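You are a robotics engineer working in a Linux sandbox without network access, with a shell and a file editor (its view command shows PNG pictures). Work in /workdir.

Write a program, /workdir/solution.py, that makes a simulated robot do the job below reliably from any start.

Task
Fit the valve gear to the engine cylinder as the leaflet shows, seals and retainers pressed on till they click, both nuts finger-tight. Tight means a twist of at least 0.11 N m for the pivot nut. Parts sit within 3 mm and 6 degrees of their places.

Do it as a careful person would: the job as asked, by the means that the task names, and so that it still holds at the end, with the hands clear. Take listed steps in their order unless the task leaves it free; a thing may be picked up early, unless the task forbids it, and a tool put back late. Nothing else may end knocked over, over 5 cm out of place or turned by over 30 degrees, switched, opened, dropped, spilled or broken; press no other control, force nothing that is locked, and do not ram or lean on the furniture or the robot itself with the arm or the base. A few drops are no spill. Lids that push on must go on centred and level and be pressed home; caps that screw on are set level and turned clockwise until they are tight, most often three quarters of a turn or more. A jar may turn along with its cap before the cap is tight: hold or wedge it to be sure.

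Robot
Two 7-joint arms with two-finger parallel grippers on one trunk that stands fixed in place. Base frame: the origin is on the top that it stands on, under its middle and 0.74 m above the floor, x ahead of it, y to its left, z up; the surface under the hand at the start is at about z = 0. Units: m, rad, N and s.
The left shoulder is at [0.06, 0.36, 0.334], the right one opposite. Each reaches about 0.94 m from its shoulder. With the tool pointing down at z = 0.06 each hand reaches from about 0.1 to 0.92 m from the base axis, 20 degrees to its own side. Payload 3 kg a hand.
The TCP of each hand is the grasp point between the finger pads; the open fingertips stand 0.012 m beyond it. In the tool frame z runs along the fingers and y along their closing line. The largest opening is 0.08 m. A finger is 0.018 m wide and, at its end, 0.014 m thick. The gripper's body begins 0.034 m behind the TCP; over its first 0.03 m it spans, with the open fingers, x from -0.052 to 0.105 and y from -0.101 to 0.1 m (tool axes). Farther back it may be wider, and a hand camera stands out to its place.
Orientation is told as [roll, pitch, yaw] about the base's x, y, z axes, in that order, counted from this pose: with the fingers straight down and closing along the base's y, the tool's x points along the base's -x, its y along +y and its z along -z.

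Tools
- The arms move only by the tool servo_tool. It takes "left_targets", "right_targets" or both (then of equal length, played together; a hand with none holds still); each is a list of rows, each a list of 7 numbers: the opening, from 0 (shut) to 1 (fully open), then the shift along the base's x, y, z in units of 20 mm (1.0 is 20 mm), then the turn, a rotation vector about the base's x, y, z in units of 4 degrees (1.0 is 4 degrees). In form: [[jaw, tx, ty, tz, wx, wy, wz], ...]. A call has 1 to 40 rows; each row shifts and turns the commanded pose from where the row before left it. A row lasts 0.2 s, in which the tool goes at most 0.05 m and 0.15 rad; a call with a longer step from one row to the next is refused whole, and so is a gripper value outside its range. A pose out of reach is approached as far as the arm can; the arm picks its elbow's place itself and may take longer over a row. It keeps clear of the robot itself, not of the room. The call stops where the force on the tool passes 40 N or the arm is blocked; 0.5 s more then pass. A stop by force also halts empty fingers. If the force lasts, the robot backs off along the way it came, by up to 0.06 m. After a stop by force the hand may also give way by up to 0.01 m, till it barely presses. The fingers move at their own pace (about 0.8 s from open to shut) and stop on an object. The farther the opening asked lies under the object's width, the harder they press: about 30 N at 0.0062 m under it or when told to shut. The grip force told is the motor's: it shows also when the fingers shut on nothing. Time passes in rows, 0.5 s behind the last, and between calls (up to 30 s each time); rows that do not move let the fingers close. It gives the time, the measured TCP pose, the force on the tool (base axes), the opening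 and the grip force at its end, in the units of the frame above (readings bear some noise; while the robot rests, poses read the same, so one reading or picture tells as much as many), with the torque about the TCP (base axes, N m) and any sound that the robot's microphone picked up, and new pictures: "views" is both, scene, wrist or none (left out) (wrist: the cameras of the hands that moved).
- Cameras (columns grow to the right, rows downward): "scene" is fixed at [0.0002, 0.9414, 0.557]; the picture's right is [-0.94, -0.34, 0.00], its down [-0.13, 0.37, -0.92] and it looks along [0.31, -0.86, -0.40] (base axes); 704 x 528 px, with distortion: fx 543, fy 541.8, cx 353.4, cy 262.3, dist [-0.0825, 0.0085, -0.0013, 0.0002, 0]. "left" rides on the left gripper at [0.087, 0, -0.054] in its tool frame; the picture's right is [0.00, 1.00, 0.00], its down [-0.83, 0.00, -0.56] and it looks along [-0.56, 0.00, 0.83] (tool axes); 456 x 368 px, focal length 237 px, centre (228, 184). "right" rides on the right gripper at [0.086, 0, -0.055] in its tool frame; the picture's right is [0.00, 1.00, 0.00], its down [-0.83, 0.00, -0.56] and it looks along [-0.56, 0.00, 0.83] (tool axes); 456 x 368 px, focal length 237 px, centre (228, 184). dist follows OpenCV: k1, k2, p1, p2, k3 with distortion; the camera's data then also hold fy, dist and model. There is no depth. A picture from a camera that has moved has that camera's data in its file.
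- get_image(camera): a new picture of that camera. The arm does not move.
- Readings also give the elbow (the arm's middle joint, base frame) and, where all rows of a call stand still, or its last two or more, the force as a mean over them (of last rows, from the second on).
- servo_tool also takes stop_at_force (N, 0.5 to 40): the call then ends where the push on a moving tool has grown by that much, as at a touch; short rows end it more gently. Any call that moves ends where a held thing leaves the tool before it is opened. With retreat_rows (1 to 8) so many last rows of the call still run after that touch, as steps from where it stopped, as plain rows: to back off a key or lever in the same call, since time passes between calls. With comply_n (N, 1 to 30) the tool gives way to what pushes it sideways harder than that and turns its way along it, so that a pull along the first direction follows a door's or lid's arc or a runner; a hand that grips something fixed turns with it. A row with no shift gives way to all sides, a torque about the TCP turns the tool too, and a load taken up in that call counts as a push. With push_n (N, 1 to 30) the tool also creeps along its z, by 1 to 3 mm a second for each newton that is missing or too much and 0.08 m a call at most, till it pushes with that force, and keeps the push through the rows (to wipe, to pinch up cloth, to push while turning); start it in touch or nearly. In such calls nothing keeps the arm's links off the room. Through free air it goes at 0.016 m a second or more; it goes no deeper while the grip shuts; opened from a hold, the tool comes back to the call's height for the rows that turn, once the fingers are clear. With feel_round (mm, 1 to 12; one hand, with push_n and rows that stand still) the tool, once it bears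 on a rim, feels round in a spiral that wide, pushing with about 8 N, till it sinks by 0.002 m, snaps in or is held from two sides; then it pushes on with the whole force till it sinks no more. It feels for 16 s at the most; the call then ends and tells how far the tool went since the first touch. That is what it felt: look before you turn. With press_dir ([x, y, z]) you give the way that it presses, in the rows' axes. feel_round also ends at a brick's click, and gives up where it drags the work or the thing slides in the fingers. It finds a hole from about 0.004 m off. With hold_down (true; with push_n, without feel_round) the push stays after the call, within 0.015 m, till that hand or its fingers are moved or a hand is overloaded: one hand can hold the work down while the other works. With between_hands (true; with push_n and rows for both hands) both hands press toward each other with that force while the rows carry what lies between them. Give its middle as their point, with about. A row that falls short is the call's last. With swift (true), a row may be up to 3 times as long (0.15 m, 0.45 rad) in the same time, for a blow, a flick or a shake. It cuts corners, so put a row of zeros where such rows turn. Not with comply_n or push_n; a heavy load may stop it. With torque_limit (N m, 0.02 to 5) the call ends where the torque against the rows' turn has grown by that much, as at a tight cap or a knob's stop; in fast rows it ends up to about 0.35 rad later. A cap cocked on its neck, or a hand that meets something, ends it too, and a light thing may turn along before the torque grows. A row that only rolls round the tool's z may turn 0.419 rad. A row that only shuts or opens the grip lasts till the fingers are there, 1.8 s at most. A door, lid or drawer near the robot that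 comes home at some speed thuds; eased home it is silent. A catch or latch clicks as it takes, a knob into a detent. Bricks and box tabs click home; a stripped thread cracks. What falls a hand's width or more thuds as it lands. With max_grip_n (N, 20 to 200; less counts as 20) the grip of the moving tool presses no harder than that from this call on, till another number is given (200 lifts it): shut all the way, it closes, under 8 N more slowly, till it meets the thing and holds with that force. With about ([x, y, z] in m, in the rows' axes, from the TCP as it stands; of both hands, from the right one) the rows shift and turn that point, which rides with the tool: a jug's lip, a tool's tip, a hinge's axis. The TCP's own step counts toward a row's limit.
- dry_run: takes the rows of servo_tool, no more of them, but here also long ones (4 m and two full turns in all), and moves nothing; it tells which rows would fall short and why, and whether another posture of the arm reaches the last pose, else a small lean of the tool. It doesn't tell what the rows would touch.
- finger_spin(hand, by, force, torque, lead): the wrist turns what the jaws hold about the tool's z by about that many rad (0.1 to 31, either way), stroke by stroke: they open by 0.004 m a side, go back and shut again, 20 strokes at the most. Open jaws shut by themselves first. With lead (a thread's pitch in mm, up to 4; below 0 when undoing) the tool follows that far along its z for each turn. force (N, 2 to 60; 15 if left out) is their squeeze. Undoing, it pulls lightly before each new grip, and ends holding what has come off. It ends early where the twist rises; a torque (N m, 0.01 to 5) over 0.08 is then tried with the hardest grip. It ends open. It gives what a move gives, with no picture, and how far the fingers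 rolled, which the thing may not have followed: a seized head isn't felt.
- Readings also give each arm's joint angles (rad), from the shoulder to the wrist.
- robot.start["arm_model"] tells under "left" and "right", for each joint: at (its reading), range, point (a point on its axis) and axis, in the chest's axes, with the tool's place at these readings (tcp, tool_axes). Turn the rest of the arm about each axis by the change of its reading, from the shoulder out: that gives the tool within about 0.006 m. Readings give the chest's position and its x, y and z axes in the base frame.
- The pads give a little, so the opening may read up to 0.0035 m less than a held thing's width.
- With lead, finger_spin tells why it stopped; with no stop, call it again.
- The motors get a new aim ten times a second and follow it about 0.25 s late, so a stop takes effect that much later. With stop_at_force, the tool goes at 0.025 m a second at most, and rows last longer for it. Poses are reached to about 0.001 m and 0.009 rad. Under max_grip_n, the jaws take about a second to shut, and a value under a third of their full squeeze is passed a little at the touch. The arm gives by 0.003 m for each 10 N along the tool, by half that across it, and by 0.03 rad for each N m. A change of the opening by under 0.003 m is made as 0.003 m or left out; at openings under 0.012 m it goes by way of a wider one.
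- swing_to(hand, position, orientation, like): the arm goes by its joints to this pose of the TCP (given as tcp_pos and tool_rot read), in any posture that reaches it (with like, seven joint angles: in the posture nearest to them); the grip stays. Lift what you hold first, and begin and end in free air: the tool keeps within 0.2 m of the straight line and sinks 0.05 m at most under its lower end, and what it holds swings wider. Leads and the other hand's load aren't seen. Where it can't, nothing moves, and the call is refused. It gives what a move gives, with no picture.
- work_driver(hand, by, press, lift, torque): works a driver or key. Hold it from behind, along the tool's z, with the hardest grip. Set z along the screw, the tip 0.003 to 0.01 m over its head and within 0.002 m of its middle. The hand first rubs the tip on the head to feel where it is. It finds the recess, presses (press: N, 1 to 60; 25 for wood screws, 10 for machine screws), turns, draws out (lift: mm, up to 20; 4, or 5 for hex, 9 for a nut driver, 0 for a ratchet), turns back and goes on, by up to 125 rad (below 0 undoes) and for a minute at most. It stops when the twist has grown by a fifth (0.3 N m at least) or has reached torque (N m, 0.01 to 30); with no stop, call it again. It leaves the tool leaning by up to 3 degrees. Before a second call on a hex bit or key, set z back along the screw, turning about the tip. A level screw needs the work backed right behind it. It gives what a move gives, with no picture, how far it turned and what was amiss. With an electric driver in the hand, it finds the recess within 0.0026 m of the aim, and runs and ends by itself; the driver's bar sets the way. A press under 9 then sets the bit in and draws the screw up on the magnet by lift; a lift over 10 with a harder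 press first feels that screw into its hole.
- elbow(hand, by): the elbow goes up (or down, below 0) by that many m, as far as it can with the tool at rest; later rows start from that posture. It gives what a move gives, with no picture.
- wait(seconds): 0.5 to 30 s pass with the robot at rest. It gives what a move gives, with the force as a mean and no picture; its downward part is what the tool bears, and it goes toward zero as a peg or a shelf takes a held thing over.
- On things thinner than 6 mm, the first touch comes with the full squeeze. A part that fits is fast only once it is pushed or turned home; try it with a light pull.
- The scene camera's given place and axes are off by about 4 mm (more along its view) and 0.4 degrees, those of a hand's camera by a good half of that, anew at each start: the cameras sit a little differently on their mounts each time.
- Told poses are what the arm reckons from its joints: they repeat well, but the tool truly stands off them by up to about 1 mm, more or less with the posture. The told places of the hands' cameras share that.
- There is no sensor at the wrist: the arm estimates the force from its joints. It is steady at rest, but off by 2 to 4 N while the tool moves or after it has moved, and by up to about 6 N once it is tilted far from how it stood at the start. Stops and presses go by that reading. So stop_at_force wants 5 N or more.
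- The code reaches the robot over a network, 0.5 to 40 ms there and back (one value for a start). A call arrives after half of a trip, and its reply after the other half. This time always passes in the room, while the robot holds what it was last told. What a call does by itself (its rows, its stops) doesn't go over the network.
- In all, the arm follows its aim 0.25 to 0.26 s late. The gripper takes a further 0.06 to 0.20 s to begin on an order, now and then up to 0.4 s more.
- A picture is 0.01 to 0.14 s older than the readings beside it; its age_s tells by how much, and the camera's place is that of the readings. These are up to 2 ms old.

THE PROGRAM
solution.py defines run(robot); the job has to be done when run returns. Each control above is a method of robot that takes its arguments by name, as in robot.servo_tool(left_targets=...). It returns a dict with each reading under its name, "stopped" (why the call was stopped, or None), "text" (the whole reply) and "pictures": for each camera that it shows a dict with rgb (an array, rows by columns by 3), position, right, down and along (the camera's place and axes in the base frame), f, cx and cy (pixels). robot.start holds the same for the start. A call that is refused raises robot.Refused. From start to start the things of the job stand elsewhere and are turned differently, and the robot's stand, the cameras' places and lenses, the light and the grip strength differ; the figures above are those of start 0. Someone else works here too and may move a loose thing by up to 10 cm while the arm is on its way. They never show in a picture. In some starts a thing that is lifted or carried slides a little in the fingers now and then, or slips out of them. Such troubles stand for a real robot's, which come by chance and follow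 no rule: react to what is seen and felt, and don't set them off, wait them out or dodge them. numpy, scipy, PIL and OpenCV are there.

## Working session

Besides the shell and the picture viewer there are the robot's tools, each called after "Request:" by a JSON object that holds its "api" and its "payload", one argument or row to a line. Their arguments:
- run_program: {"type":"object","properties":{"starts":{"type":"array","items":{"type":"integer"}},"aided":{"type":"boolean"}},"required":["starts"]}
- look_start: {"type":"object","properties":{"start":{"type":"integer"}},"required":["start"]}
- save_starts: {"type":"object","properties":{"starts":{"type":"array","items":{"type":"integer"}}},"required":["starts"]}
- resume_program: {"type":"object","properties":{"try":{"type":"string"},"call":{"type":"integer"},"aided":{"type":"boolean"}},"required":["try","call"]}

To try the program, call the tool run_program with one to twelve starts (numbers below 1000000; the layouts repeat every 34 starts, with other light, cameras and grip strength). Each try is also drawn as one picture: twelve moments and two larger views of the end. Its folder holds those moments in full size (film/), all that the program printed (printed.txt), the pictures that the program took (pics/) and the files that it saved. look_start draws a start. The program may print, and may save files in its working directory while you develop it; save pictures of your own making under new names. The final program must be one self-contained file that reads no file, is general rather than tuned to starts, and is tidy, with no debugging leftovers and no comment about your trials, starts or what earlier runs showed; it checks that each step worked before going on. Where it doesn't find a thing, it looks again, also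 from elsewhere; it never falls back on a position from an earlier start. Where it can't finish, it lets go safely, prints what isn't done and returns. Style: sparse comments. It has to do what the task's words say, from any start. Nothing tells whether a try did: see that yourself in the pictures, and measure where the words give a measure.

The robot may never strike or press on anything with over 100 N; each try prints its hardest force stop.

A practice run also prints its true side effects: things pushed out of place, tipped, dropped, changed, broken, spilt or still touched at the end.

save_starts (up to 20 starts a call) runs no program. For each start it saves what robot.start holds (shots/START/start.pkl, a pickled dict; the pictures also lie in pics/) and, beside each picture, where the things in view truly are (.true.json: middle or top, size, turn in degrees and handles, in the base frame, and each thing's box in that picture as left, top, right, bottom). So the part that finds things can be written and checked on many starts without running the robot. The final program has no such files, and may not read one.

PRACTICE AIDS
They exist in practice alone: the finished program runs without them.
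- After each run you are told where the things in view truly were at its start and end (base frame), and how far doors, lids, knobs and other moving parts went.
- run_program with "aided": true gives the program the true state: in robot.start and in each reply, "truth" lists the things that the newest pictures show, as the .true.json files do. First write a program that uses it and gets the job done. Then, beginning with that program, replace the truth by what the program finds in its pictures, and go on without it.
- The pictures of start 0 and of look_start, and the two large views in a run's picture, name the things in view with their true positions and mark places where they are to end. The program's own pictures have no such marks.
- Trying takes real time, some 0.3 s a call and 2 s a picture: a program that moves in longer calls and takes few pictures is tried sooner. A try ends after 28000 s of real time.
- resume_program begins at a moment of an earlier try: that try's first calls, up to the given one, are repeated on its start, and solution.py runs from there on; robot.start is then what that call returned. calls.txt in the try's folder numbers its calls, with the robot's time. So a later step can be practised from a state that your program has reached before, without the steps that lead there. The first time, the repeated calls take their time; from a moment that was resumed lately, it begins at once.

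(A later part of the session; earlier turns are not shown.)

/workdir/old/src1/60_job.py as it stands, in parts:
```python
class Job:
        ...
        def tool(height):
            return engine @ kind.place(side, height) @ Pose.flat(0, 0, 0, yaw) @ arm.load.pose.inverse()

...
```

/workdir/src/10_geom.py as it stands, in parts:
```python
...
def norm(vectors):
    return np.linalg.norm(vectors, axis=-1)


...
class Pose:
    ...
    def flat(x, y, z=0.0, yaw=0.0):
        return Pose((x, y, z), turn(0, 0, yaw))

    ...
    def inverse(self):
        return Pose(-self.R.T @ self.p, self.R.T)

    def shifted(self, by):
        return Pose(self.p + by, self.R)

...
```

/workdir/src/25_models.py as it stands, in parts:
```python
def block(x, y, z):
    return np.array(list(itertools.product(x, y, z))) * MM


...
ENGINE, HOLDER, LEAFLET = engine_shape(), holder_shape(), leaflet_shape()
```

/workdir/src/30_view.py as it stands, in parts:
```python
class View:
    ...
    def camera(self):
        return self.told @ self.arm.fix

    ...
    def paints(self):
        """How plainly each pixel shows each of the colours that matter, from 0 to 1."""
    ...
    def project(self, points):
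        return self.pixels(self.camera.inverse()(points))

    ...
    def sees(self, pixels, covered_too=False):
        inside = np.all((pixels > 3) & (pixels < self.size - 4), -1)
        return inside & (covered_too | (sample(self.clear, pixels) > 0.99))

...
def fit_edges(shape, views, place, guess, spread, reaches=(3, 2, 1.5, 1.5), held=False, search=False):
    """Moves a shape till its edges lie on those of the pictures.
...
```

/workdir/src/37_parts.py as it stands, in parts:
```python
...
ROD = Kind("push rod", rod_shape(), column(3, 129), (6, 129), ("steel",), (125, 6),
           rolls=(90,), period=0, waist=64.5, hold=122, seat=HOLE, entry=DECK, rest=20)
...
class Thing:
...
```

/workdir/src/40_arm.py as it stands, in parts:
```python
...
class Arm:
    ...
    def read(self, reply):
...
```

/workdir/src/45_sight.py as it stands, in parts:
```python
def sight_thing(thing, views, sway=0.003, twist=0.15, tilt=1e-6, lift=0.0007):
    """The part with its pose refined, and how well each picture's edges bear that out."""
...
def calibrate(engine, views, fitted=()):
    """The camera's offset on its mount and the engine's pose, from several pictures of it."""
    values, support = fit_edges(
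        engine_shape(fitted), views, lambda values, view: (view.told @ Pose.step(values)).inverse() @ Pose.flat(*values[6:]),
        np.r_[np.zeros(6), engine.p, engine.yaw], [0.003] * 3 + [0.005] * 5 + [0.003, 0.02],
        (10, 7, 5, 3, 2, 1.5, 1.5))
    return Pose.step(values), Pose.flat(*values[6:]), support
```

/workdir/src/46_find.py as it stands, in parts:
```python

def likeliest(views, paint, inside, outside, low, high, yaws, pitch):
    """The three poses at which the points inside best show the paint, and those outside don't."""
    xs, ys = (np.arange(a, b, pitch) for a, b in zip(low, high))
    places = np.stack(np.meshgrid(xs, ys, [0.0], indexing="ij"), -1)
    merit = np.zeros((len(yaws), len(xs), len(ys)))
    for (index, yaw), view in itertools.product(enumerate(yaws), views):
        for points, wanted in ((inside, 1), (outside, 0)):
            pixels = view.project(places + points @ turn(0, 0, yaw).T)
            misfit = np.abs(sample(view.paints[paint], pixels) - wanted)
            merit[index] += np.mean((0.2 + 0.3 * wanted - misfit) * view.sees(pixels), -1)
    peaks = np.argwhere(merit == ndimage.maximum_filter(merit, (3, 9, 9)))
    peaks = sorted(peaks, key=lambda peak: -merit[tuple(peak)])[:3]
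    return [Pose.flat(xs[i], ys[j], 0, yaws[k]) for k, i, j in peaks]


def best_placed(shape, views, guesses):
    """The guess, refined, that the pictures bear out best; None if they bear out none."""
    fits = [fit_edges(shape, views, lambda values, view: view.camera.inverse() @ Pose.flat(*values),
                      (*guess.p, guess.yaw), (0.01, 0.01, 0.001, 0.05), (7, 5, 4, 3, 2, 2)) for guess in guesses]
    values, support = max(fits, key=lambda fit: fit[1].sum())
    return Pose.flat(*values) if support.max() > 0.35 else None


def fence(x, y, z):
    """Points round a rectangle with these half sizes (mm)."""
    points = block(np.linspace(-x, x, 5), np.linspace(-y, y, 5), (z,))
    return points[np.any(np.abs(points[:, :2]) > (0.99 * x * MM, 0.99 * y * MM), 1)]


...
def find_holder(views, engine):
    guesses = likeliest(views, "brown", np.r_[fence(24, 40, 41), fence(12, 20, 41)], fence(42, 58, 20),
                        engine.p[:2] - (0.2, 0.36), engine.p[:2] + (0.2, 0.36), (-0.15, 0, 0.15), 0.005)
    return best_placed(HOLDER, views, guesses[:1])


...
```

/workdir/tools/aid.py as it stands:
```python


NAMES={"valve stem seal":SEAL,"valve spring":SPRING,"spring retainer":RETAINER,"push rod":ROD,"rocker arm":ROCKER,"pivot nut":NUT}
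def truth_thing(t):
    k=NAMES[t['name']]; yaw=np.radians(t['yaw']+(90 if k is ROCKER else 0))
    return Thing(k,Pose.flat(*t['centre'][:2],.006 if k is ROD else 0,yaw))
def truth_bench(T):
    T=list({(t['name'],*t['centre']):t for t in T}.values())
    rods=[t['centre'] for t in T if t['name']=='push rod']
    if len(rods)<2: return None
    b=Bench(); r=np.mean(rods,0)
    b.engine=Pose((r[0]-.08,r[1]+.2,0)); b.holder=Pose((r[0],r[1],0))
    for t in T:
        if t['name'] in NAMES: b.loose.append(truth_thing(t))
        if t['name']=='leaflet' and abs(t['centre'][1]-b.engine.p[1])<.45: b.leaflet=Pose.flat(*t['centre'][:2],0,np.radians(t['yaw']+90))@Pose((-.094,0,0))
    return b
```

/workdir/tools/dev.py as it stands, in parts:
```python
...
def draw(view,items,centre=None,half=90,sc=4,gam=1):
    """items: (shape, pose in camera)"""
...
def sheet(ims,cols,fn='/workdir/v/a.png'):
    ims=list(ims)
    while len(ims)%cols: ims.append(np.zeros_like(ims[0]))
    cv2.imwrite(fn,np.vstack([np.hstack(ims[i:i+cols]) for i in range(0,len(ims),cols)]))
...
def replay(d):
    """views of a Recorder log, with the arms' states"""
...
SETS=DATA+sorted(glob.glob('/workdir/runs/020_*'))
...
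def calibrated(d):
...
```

View /workdir/runs/024_start35/film.png

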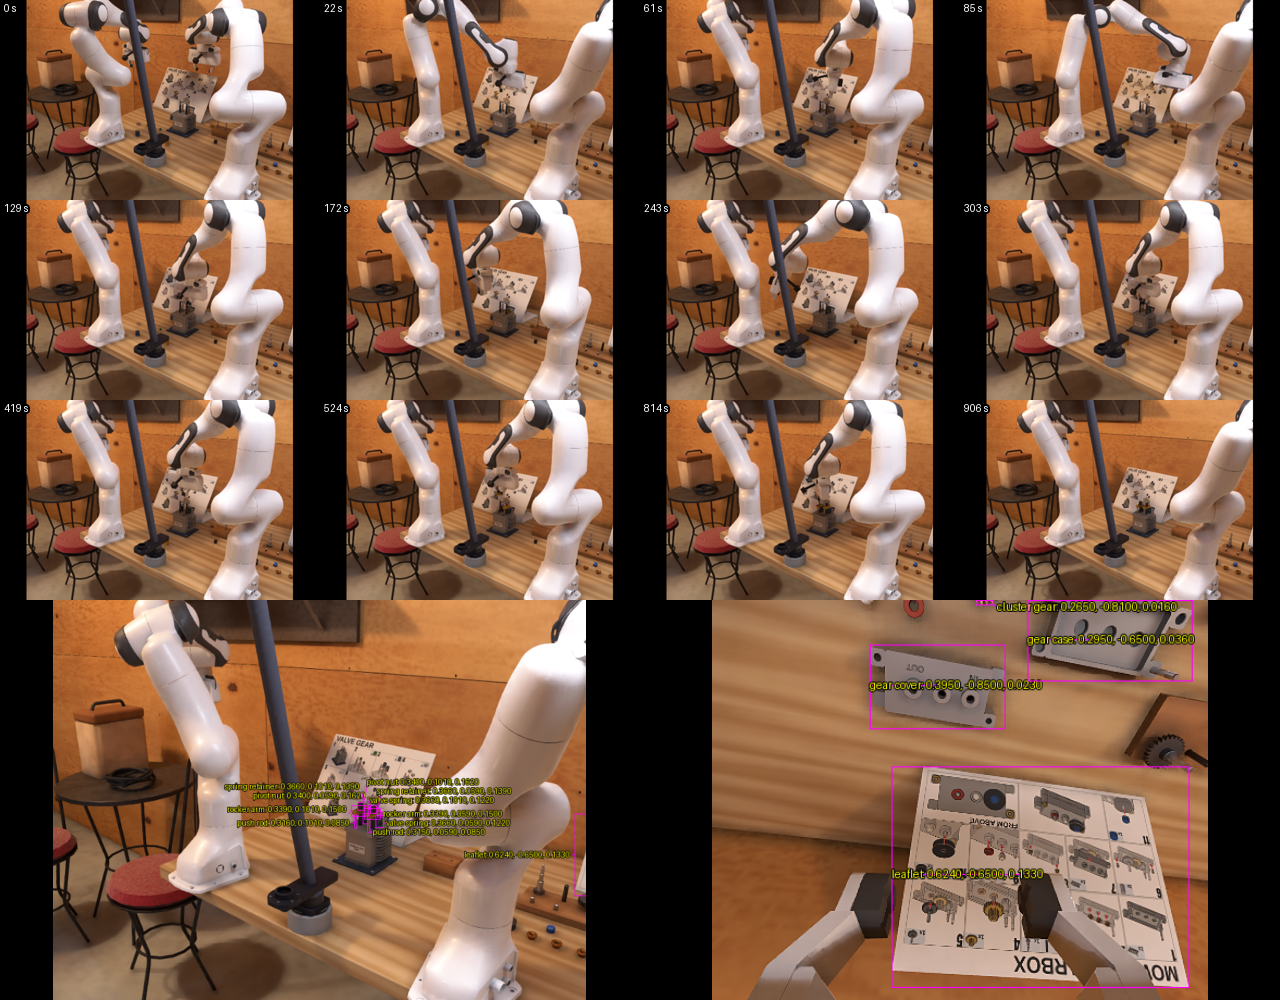

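```bash
cd /workdir && grep '  rod \[' runs/024_start41/log.txt; cat > /tmp/r.py <<'E'
exec(open('/workdir/tools/dev.py').read())
for d in SETS[:13]:
    V,T,b=calibrated(d); V=[v for v in V if v.camera.p[2]>.2]
    out=[]
    for y in(-.024,.024,0.0):
        rod,s=sight_thing(Thing(ROD,b.holder@Pose((0,y,.006))),V,.002,1e-6); out.append(np.sort(s)[-3:])
    print(d[-12:],len(V),*out)
E
OMP_NUM_THREADS=1 python3 /tmp/r.py
```

```text
  rod [0.   0.   0.   0.53]
  rod [0.   0.   0.47 0.72]
  rod [0.   0.   0.   0.53]
  rod [0.   0.52 0.61 0.66]
  rod [0.   0.   0.   0.53]
  rod [0.   0.   0.42 0.79]
  rod [0.   0.   0.01 0.22]
  rod [0.   0.02 0.05 0.08]
  rod [0.   0.   0.04 0.2 ]
  rod [0.   0.   0.08 0.08]
  rod [0.   0.   0.   0.44]
  rod [0.   0.39 0.57 0.79]
  rod [0.   0.   0.   0.03]
  rod [0.   0.   0.06 0.14]
  rod [0.   0.   0.04 0.04]
  rod [0.   0.   0.05 0.06]
s/008_start1 20 [0.72 0.77 0.83] [0.73 0.74 0.82] [0.43 0.47 0.53]
s/008_start4 14 [0.67 0.89 0.94] [0.48 0.6  0.81] [0.36 0.45 0.45]
s/009_start0 20 [0.46 0.64 0.8 ] [0.55 0.59 0.72] [0.35 0.5  0.53]
/009_start12 20 [0.63 0.74 0.88] [0.53 0.72 0.73] [0.36 0.39 0.45]
/009_start16 14 [0.78 0.82 0.92] [0.53 0.58 0.93] [0.41 0.44 0.45]
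/009_start17 20 [0.71 0.73 0.83] [0.55 0.67 0.7 ] [0.31 0.32 0.44]
/009_start18 20 [0.47 0.57 0.74] [0.42 0.56 0.61] [0.43 0.5  0.5 ]
s/009_start2 20 [0.68 0.71 0.82] [0.45 0.56 0.69] [0.29 0.32 0.38]
/009_start25 14 [0.71 0.75 0.9 ] [0.73 0.76 0.85] [0.34 0.37 0.54]
/009_start31 20 [0.49 0.61 0.73] [0.32 0.4  0.6 ] [0.16 0.32 0.33]
s/009_start6 20 [0.73 0.75 0.82] [0.62 0.72 0.76] [0.38 0.43 0.44]
s/009_start8 20 [0.28 0.68 0.75] [0.36 0.46 0.67] [0.14 0.43 0.46]
/020_start34 20 [0.48 0.5  0.83] [0.56 0.59 0.7 ] [0.13 0.15 0.35]
```

```bash
cd /workdir && cat > /tmp/r.py <<'E'
exec(open('/workdir/tools/dev.py').read())
arms,V,log=replay('/workdir/runs/024_start41')
print([(v.i,v.arm.name[0],int(v.camera.p[2]*100)) for v in V if v.i<260])
E
OMP_NUM_THREADS=1 python3 /tmp/r.py; grep -n 'survey' runs/024_start41/log.txt | cut -c1-20,250-600
```

```text
[(4, 'l', 50), (7, 'l', 50), (9, 'l', 31), (11, 'l', 28), (13, 'l', 28), (15, 'l', 28), (17, 'l', 28), (19, 'l', 32), (21, 'l', 32), (23, 'l', 32), (25, 'l', 32), (27, 'l', 32), (29, 'l', 32), (32, 'l', 32), (38, 'r', 31), (40, 'r', 28), (42, 'r', 28), (44, 'r', 28), (46, 'r', 27), (48, 'r', 33), (52, 'l', 32), (54, 'l', 33), (56, 'l', 32), (58, 'l', 33), (60, 'l', 32), (62, 'l', 32), (68, 'l', 15), (71, 'l', 10), (75, 'l', 32), (77, 'l', 32), (79, 'l', 32), (81, 'l', 32), (83, 'l', 32), (85, 'l', 32), (88, 'l', 32), (93, 'r', 32), (97, 'l', 33), (99, 'l', 32), (101, 'l', 32), (103, 'l', 32), (105, 'l', 33), (107, 'l', 32), (113, 'l', 15), (116, 'l', 10), (119, 'l', 6), (121, 'l', 6), (126, 'l', 26), (128, 'l', 23), (137, 'l', 24), (139, 'l', 29), (148, 'r', 15), (151, 'r', 10), (154, 'r', 6), (156, 'r', 6), (161, 'r', 26), (163, 'r', 22), (171, 'r', 24), (173, 'r', 29), (179, 'r', 11), (182, 'r', 5), (185, 'r', 2), (187,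 'r', 2), (194, 'l', 32), (196, 'l', 32), (198, 'l', 32), (200, 'l', 32), (202, 'l', 32), (204, 'l', 32), (207, 'l', 33), (213, 'r', 32), (217, 'l', 32), (219, 'l', 33), (221, 'l', 32), (223, 'l', 32), (225, 'l', 32), (227, 'l', 33), (235, 'r', 17), (238, 'r', 12), (241, 'r', 8), (243, 'r', 8), (248, 'r', 28), (250, 'r', 24)]
4:survey 8 [('sea', T[-1, -1, -1]/0'), ('ret', 0.83, 'T[-1, 0, 0]/0'), ('ret', 0.82, 'T[0, 0, 0]/0'), ('pus', 0.79, 'T[0, 1, -1]/0'), ('pus', 0.36, 'T[-1, 0, -1]/0')] 1468
8:survey 16 [('sea', 'T[-1, -1, -1]/0'), ('ret', 0.82, 'T[-1, 0, 0]/0'), ('ret', 0.79, 'T[0, 0, 0]/0'), ('pus', 1.2, 'T[0, 0, -1]/0'), ('pus', 0.36, 'T[-2, 0, -1]/0')] 1342
16:survey 6 [('sea',6, 'T[-1, -1, -1]/0'), ('ret', 0.85, 'T[-1, 0, 0]/0'), ('ret', 0.85, 'T[0, 0, 0]/0'), ('pus', 0.8, 'T[0, 1, -1]/0'), ('pus', 0.35, 'T[-2, 0, -1]/0')] 390
19:survey 14 [('sea'1, 'T[-1, -1, -1]/0'), ('ret', 0.84, 'T[-1, 0, 0]/0'), ('ret', 0.83, 'T[0, 0, 0]/0'), ('pus', 0.15, 'T[-16, 0, 0]/0'), ('pus', 0.11, 'T[-13, 1, 0]/0')] 1206
61:survey 6 [('roc',84, 'T[0, 1, 0]/0'), ('pus', 0.23, 'T[183, -302, -68]/0'), ('pus', 0.16, 'T[-16, 0, 0]/0')] 206
64:survey 14 [('roc'.81, 'T[0, 0, 0]/0'), ('pus', 1.16, 'T[-1, 2, 0]/0'), ('pus', 0.29, 'T[-2, 0, 0]/0')] 1208
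184:survey 6 [('roc'
252:survey 6 [('nut'
```

```bash
cd /workdir && cat > /tmp/r.py <<'E'
exec(open('/workdir/tools/dev.py').read())
arms,V,log=replay('/workdir/runs/024_start41')
E=Pose((.34,.13,0))
for h in arms: arms[h].fix=calibrate(E,[v for v in V if v.arm.name==h and v.i<47 and v.camera.p[2]<.315])[0]
ims=[]
for lo,hi in((75,107),(194,204)):
    W=[v for v in V if lo<=v.i<=hi]
    g=likeliest(W, "brown", np.r_[fence(24, 40, 41), fence(12, 20, 41)], fence(42, 58, 20),E.p[:2] - (0.2, 0.36), E.p[:2] + (0.2, 0.36), (-0.15, 0, 0.15), 0.005)
    print([(x.p*1000,round(x.yaw,2)) for x in g])
    for x in g[:1]+[Pose((.42,-.07,0))]:
        val,s=fit_edges(HOLDER, W, lambda values, view: view.camera.inverse() @ Pose.flat(*values),(*x.p, x.yaw), (0.01, 0.01, 0.001, 0.05), (7, 5, 4, 3, 2, 2)); print(val*1000,s)
    H=find_holder(W,E)
    for v in W:
        if v.sees(v.project(np.array([.42,-.07,.04]))): ims.append(draw(v,[(HOLDER,v.camera.inverse()@H)],half=70,sc=3))
sheet(ims,3)
E
OMP_NUM_THREADS=1 python3 /tmp/r.py
```

```text
[(array([405., -70.,   0.]), np.float64(0.0)), (array([ 520., -205.,    0.]), np.float64(0.15)), (array([ 535., -210.,    0.]), np.float64(-0.15))]
[404.36 -69.84   0.28  -7.77] [0.   0.   0.16 0.56 0.16 0.24 0.2  0.46 0.   0.   0.27 0.39 0.   0.  ]
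[418.39 -69.8    0.24  -2.56] [0.   0.   0.3  0.63 0.39 0.4  0.17 0.63 0.   0.   0.67 0.5  0.   0.  ]Traceback (most recent call last):
  File "/tmp/r.py", line 14, in <module>
    if v.sees(v.project(np.array([.42,-.07,.04]))): ims.append(draw(v,[(HOLDER,v.camera.inverse()@H)],half=70,sc=3))
       ~~~~~~^^^^^^^^^^^^^^^^^^^^^^^^^^^^^^^^^^^^^
  File "src", line 315, in sees
  File "src", line 363, in sample
TypeError: reshape() takes exactly 1 argument (0 given)
```

View /workdir/v/a.png

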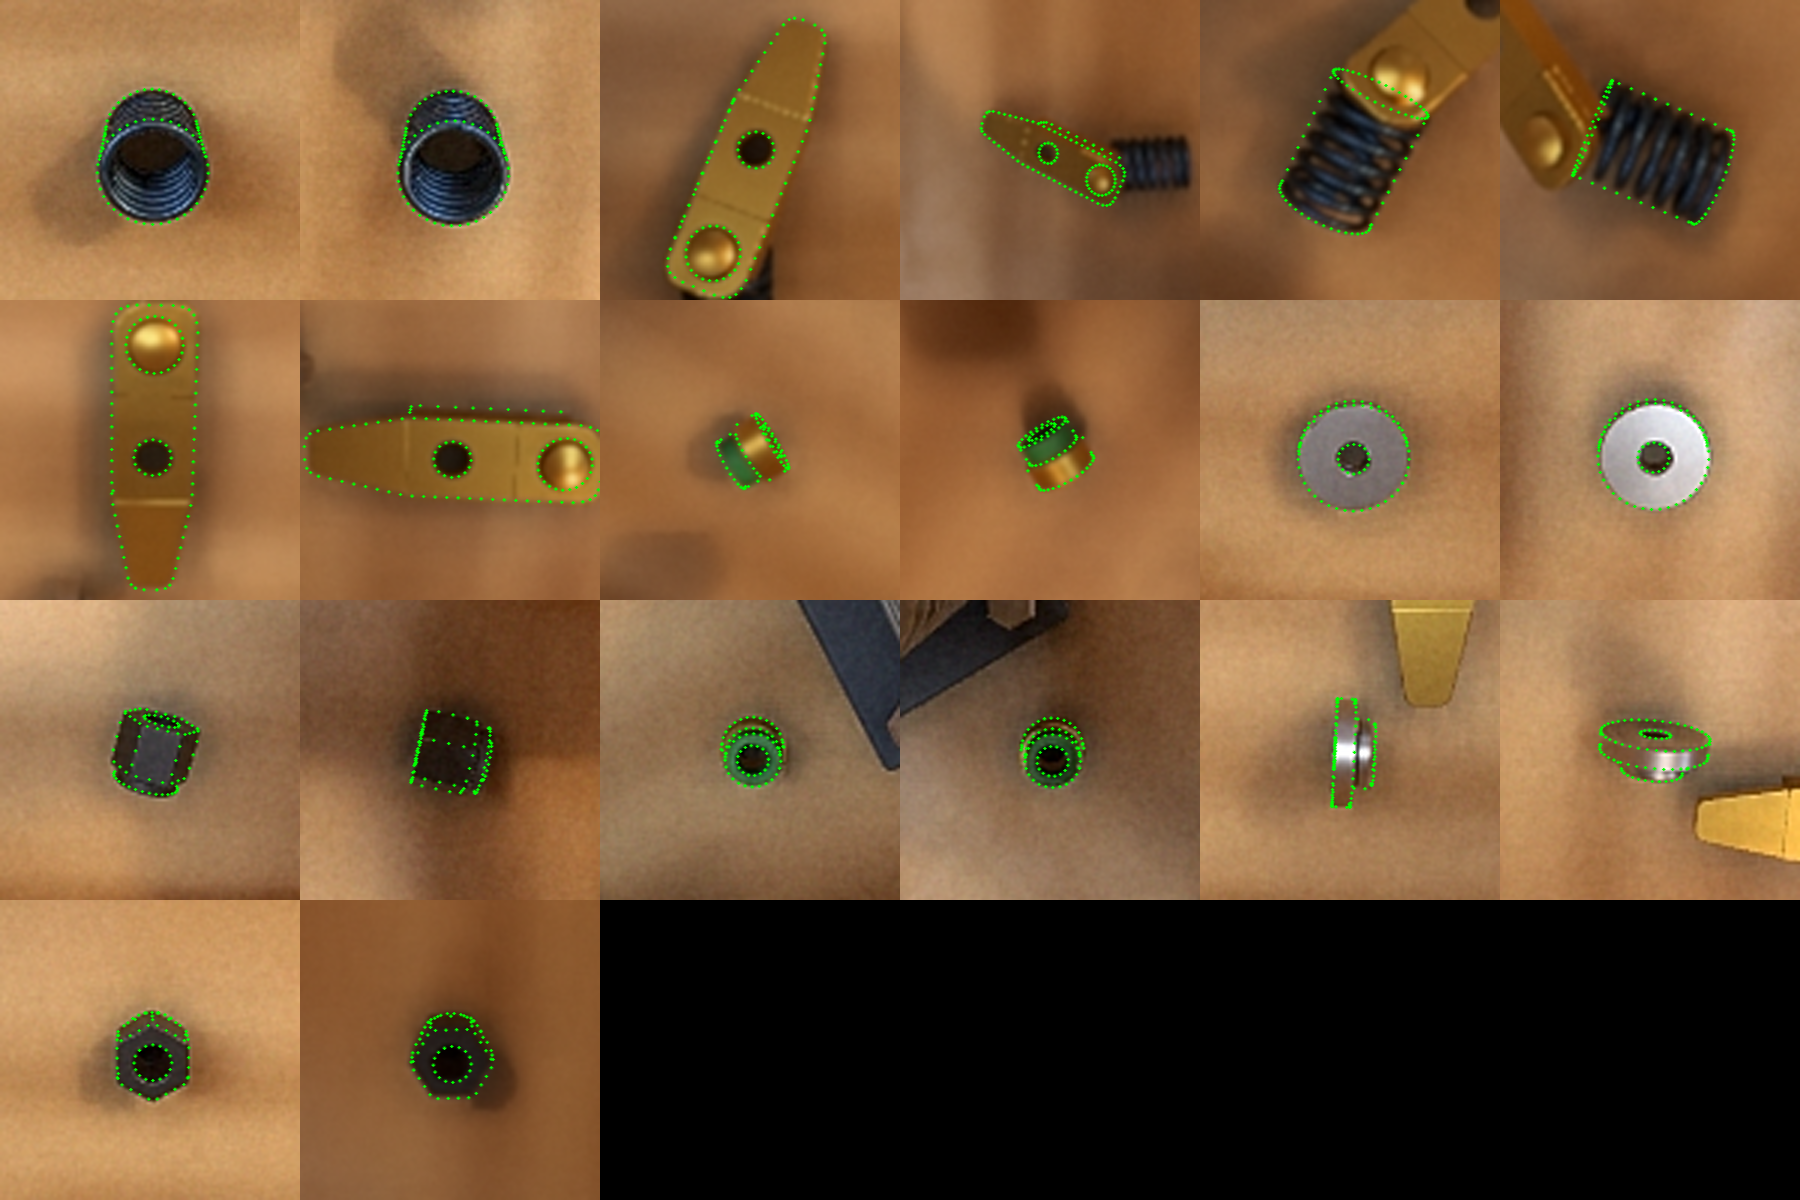

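```bash
cd /workdir && python3 - <<'E'
s=open('src/46_find.py').read()
s=s.replace("""    return best_placed(HOLDER, views, guesses[:1])
""","""    return best_placed(HOLDER, views, [guesses[0].shifted(by) for by in block((-20, -10, 0, 10, 20), (-8, 0, 8), (0,))])
""")
open('src/46_find.py','w').write(s)
E
cat > /tmp/r.py <<'E'
exec(open('/workdir/tools/dev.py').read())
import time
arms,V,log=replay('/workdir/runs/024_start41')
E=Pose((.34,.13,0))
for h in arms: arms[h].fix=calibrate(E,[v for v in V if v.arm.name==h and v.i<47 and v.camera.p[2]<.315])[0]
def test(W,E,tag):
    t=time.time(); H=find_holder(W,E)
    print(tag,len(W),H and (H.p-E.p-(.08,-.2,0))*1000,H and round(H.yaw,3),round(time.time()-t,1),H and [np.sort(sight_thing(Thing(ROD,H@Pose((0,y,.006))),W,.002,1e-6)[1])[-2:] for y in(-.024,.024)])
for lo,hi in((75,107),(194,204),(75,85),(19,29),(4,7)): test([v for v in V if lo<=v.i<=hi],E,lo)
for d in SETS:
    V,T,b=calibrated(d); V=[v for v in V if v.camera.p[2]>.2 and norm((v.tool.p-b.engine.p)[:2])>.08]
    for v in V: v.clear=v.beside_fingers.copy()
    for k in(0,1): test(V[k::2],b.engine,d[-11:])
E
OMP_NUM_THREADS=1 python3 /tmp/r.py
```

```text
75 14 [-1.62  0.22  0.23] -0.002 3.3 [array([0.56, 0.59]), array([0.52, 0.64])]
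194 6 [-0.39 -0.18 -0.67] -0.009 1.4 [array([0.5 , 0.51]), array([0.58, 0.66])]
75 6 [-0.95  0.27  0.01] 0.001 1.0 [array([0.55, 0.57]), array([0.57, 0.7 ])]
19 6 [ 0.39  0.12 -0.81] 0.014 1.4 [array([0.53, 0.54]), array([0.5 , 0.63])]
4 2 [-2.45  0.49 -0.17] -0.039 0.5 [array([0.09, 0.63]), array([0.47, 0.56])]
/008_start1 4 [-0.27 -0.32  0.68] -0.001 0.7 [array([0.25, 0.63]), array([0.2 , 0.63])]
/008_start1 4 [-0.29 -0.4   0.69] -0.023 0.7 [array([0.42, 0.57]), array([0.53, 0.55])]
/008_start4 4 [ 1.91 -1.64 -0.97] 0.018 0.7 [array([0.52, 0.57]), array([0.6 , 0.62])]
/008_start4 3 None None 0.5 None
/009_start0 4 [-1.08  0.01  0.68] -0.001 0.7 [array([0.21, 0.54]), array([0.16, 0.57])]
/009_start0 4 [-1.23 -0.55 -0.2 ] 0.003 0.7 [array([0.42, 0.47]), array([0.44, 0.59])]
009_start12 4 [-1.93 -1.02 -0.21] -0.022 0.7 [array([0.12, 0.65]), array([0.38, 0.53])]
009_start12 4 [-1.58 -1.01 -0.13] -0.005 0.7 [array([0.43, 0.44]), array([0.44, 0.48])]
009_start16 4 [-2.19 -0.49  0.05] -0.006 0.7 [array([0.5 , 0.53]), array([0.54, 0.57])]
009_start16 3 None None 0.5 None
009_start17 4 [ 0.53 -1.16 -0.06] -0.005 0.7 [array([0.24, 0.57]), array([0.2, 0.5])]
009_start17 4 [ 0.16 -0.88  0.03] -0.005 0.6 [array([0.45, 0.49]), array([0.58, 0.61])]
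009_start18 4 None None 0.6 None
009_start18 4 None None 0.6 None
/009_start2 4 None None 0.6 None
/009_start2 4 [-0.96  0.27  0.72] 0.002 0.6 [array([0.48, 0.56]), array([0.4 , 0.53])]
009_start25 4 [-1.1   0.75  0.77] -0.002 0.6 [array([0.44, 0.53]), array([0.56, 0.59])]
009_start25 3 None None 0.5 None
009_start31 4 [-0.76  1.3  -0.68] -0.014 0.6 [array([0.2 , 0.64]), array([0.11, 0.54])]
009_start31 4 [-2.03  0.24 -0.54] 0.002 0.6 [array([0.43, 0.44]), array([0.46, 0.51])]
/009_start6 4 None None 0.6 None
/009_start6 4 [-0.2   0.08  0.05] -0.003 0.6 [array([0.32, 0.59]), array([0.29, 0.59])]
/009_start8 4 None None 0.7 None
/009_start8 4 [-1.01  0.15 -0.19] -0.002 0.7 [array([0.56, 0.64]), array([0.59, 0.62])]
020_start34 5 [ 0.25  0.59 -0.28] -0.077 0.8 [array([0.  , 0.17]), array([0.1 , 0.19])]
020_start34 5 [ 1.67  0.82 -0.79] 0.006 0.8 [array([0.53, 0.56]), array([0.51, 0.57])]
020_start55 5 [ 0.16  0.58 -0.1 ] -0.023 0.8 [array([0.11, 0.2 ]), array([0.25, 0.45])]
020_start55 5 None None 0.8 None
```

```bash
cd /workdir && cat > /tmp/r.py <<'E'
exec(open('/workdir/tools/dev.py').read())
ims=[]
for d in SETS:
    V,T,b=calibrated(d); V=[v for v in V if v.camera.p[2]>.2 and norm((v.tool.p-b.engine.p)[:2])>.08]; E=b.engine
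    for v in V: v.clear=v.beside_fingers.copy()
    for W in (V,V[::2],V[1::2]):
        g=likeliest(W, "brown", np.r_[fence(24, 40, 41), fence(12, 20, 41)], fence(42, 58, 20),E.p[:2] - (0.2, 0.36), E.p[:2] + (0.2, 0.36), (-0.15, 0, 0.15), 0.005)
        n=sum(v.sees(v.project(b.holder(fence(24,40,41)))).mean() for v in W)
        print(d[-11:],len(W),round(n,1),[np.int32((x.p-b.holder.p)[:2]*1000).tolist() for x in g],end=' | ')
    print()
    v=max(V,key=lambda v:v.sees(v.project(b.holder(fence(44,60,41)))).mean())
    ims.append(np.hstack([v.rgb[::2,::2,::-1],np.dstack([v.paints['brown'][::2,::2]*255]*3)]).astype(np.uint8))
sheet(ims,3)
E
OMP_NUM_THREADS=1 python3 /tmp/r.py | sed 's/[/_0-9]*start//g'
```

```text
1 8 4.2 [[5, 0], [0, 0], [120, -159]] | 1 4 2.0 [[-14, 0], [50, -139], [50, -134]] | 1 4 2.2 [[5, 0], [5, 0], [-250, 535]] | 
4 7 4.1 [[5, -4], [120, 555], [-255, 540]] | 4 4 2.1 [[5, -4], [-255, 540], [-255, 545]] | 4 3 2.0 [[50, -139], [50, -134], [50, 540]] | 
0 8 4.5 [[0, 0], [110, -159], [120, 555]] | 0 4 2.2 [[-4, 5], [50, -139], [50, -134]] | 0 4 2.3 [[0, 0], [-250, 535], [-250, 540]] | 
12 8 4.6 [[0, 5], [120, -159], [120, 555]] | 12 4 2.2 [[0, 5], [-4, 5], [55, -139]] | 12 4 2.4 [[0, 0], [-250, 535], [-250, 540]] | 
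16 7 4.4 [[-4, 0], [120, 555], [120, 555]] | 16 4 2.4 [[-4, 0], [-250, 535], [-250, 540]] | 16 3 2.0 [[50, -139], [55, -139], [55, 535]] | 
17 8 4.2 [[0, 5], [115, -159], [115, -159]] | 17 4 2.0 [[-9, 5], [55, -134], [60, -134]] | 17 4 2.2 [[0, 0], [-250, 535], [-245, 535]] | 
18 8 4.6 [[120, -159], [-4, 0], [120, 555]] | 18 4 2.3 [[55, -134], [60, -134], [60, -129]] | 18 4 2.2 [[-245, 535], [-240, 535], [0, 0]] | 
2 8 4.6 [[-4, 0], [115, -159], [120, -159]] | 2 4 2.3 [[55, -134], [55, -129], [60, -134]] | 2 4 2.2 [[5, 0], [-245, 535], [-240, 535]] | 
25 7 4.3 [[0, 0], [120, 555], [120, 555]] | 25 4 2.3 [[5, 0], [-255, 535], [-255, 540]] | 25 3 2.0 [[50, -139], [55, -139], [55, 535]] | 
31 8 4.2 [[-4, 0], [120, -159], [120, -159]] | 31 4 2.0 [[-4, 5], [50, -134], [50, -129]] | 31 4 2.2 [[0, 0], [-250, 530], [-250, 535]] | 
6 8 4.7 [[0, 0], [115, -159], [120, -159]] | 6 4 2.3 [[55, -139], [55, -134], [60, -139]] | 6 4 2.4 [[0, 0], [-250, 535], [120, 555]] | 
8 8 4.6 [[0, 0], [-4, 0], [120, 555]] | 8 4 2.2 [[50, -139], [50, -134], [55, -139]] | 8 4 2.4 [[0, 0], [-250, 540], [-245, 540]] | 
34 10 5.4 [[0, 5], [55, -144], [120, -144]] | 34 5 1.4 [[-14, 15], [55, 250], [50, 245]] | 34 5 4.0 [[0, 0], [-204, 545], [-204, 550]] | 
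55 10 5.7 [[0, 5], [-204, 520], [50, -149]] | 55 5 1.7 [[-14, 10], [55, 195], [55, 205]] | 55 5 4.0 [[-204, 495], [-199, 495], [-204, 525]] | 
```

View /workdir/v/a.png

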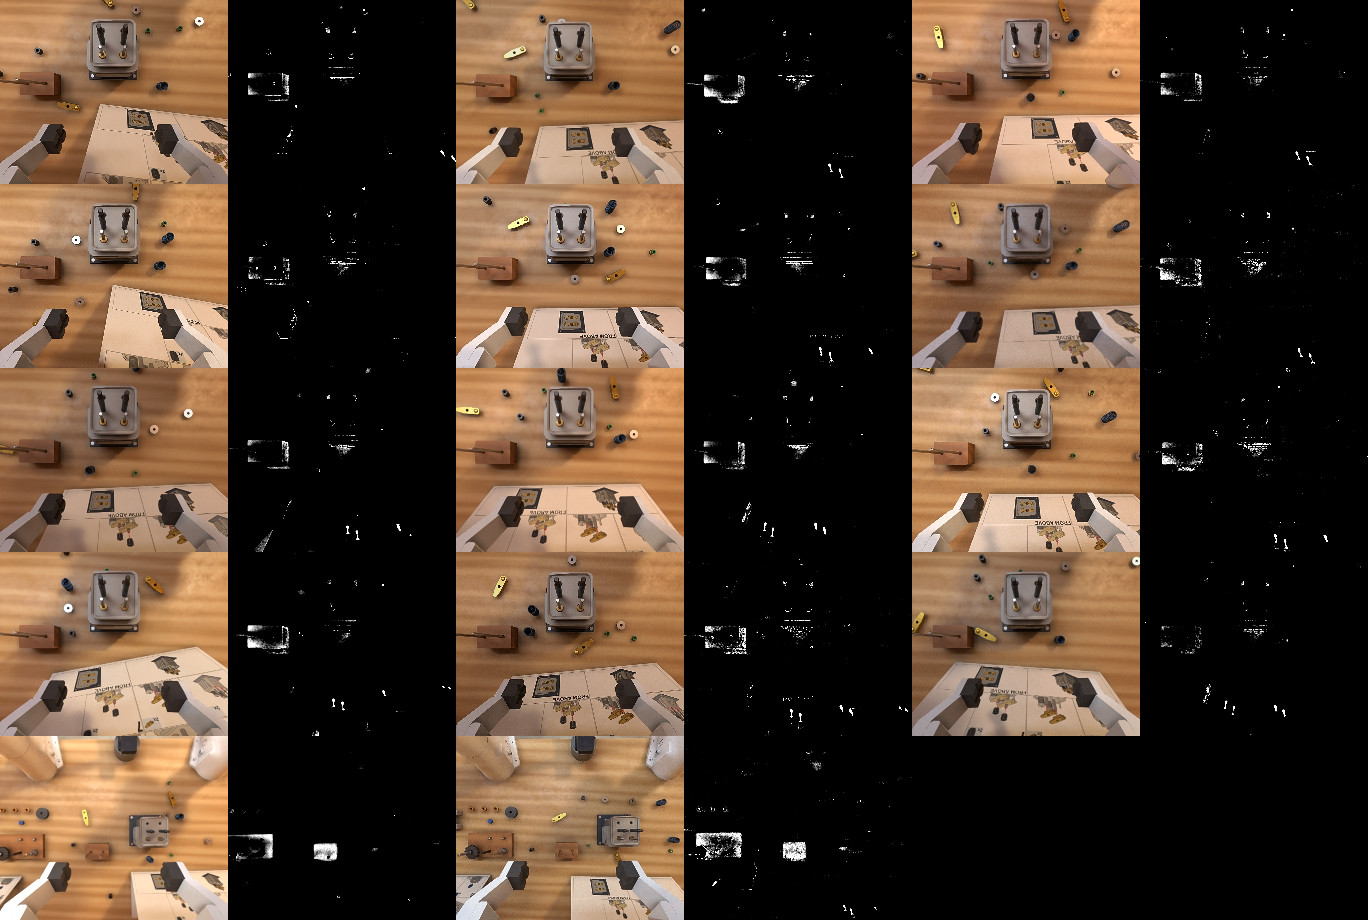

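```bash
cd /workdir && python3 - <<'E'
s=open('src/46_find.py').read()
s=s.replace("def likeliest(views, paint, inside, outside, low, high, yaws, pitch):","def likeliest(views, paint, inside, outside, low, high, yaws, pitch, allowed=(0.2, 0.5)):")
s=s.replace("np.mean((0.2 + 0.3 * wanted - misfit)","np.mean((allowed[wanted] - misfit)")
s=s.replace("""(-0.15, 0, 0.15), 0.005)
    return best_placed(HOLDER, views, [guesses[0].shifted(by) for by in block((-20, -10, 0, 10, 20), (-8, 0, 8), (0,))])""","""(-0.15, 0, 0.15), 0.005,
                        (0.03, 0.85))
    return best_placed(HOLDER, views, [guesses[0].shifted(by) for by in block(range(-20, 21, 10), (-8, 0, 8), (0,))])""")
open('src/46_find.py','w').write(s)
E
cat > /tmp/r.py <<'E'
exec(open('/workdir/tools/dev.py').read())
def test(W,E,tag):
    H=find_holder(W,E)
    print(tag,len(W),H and np.int32((H.p-E.p-(.08,-.2,0))*1000),H and round(H.yaw,2),H and np.array([sight_thing(Thing(ROD,H@Pose((0,y,.006))),W,.002,1e-6)[1].max() for y in(-.024,.024)]),end=' | ')
for d in SETS:
    V,T,b=calibrated(d); V=[v for v in V if v.camera.p[2]>.2 and norm((v.tool.p-b.engine.p)[:2])>.08]
    for v in V: v.clear=v.beside_fingers.copy()
    test(V,b.engine,d[-2:])
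    for k in(0,1): test(V[k::2],b.engine,'')
    print()
E
OMP_NUM_THREADS=1 python3 /tmp/r.py
```

```text
t1 8 [0 0 0] -0.01 [0.63 0.63] |  4 [0 0 0] -0.0 [0.63 0.63] |  4 [0 0 0] -0.02 [0.57 0.55] | 
t4 7 [ 2 -1 -1] -0.02 [0.58 0.62] |  4 [ 2 -1  0] 0.0 [0.58 0.62] |  3 [ 0 -1  0] 0.0 [0.38 0.55] | 
t0 8 [-1  0  0] -0.0 [0.54 0.58] |  4 [0 9 0] -0.01 [0.56 0.4 ] |  4 [-1  0  0] 0.0 [0.47 0.59] | 
12 8 [-1 -1  0] -0.01 [0.68 0.56] |  4 [-1 -1  0] -0.02 [0.65 0.53] |  4 [-1 -1  0] -0.0 [0.44 0.48] | 
16 7 [-2  0  0] 0.0 [0.6  0.57] |  4 [-2  0  0] -0.01 [0.53 0.57] |  3 [-2  0  0] 0.0 [0.66 0.6 ] | 
17 8 [0 0 0] -0.01 [0.58 0.53] |  4 [ 0 -1  0] -0.01 [0.57 0.5 ] |  4 [0 0 0] -0.0 [0.49 0.61] | 
18 8 [ 0  0 -1] -0.0 [0.48 0.61] |  4 None None None |  4 [-1  0  0] 0.0 [0.45 0.6 ] | 
t2 8 [0 0 0] 0.0 [0.57 0.57] |  4 [0 0 0] -0.0 [0.48 0.56] |  4 [0 0 0] 0.0 [0.56 0.53] | 
25 7 [0 1 1] 0.01 [0.68 0.59] |  4 [-1  1  1] -0.0 [0.59 0.59] |  3 [2 0 0] -0.01 [0.7  0.54] | 
31 8 [-1  0 -1] -0.02 [0.63 0.55] |  4 [0 1 0] -0.01 [0.64 0.54] |  4 [-2  0  0] 0.0 [0.44 0.51] | 
t6 8 [0 0 0] 0.0 [0.59 0.56] |  4 [0 0 0] -0.01 [0.5  0.54] |  4 [0 0 0] -0.0 [0.59 0.59] | 
t8 8 [ 0  0 -1] -0.01 [0.61 0.64] |  4 [ 0  0 -1] -0.04 [0.43 0.5 ] |  4 [-1  0  0] -0.0 [0.64 0.62] | 
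34 10 [ 0  0 -1] -0.0 [0.56 0.57] |  5 [0 0 0] -0.08 [0.17 0.19] |  5 [1 0 0] 0.01 [0.56 0.57] | 
55 10 [0 0 0] 0.01 [0.57 0.69] |  5 [0 0 0] -0.02 [0.2  0.45] |  5 [0 0 0] 0.02 [0.57 0.7 ] | 
```

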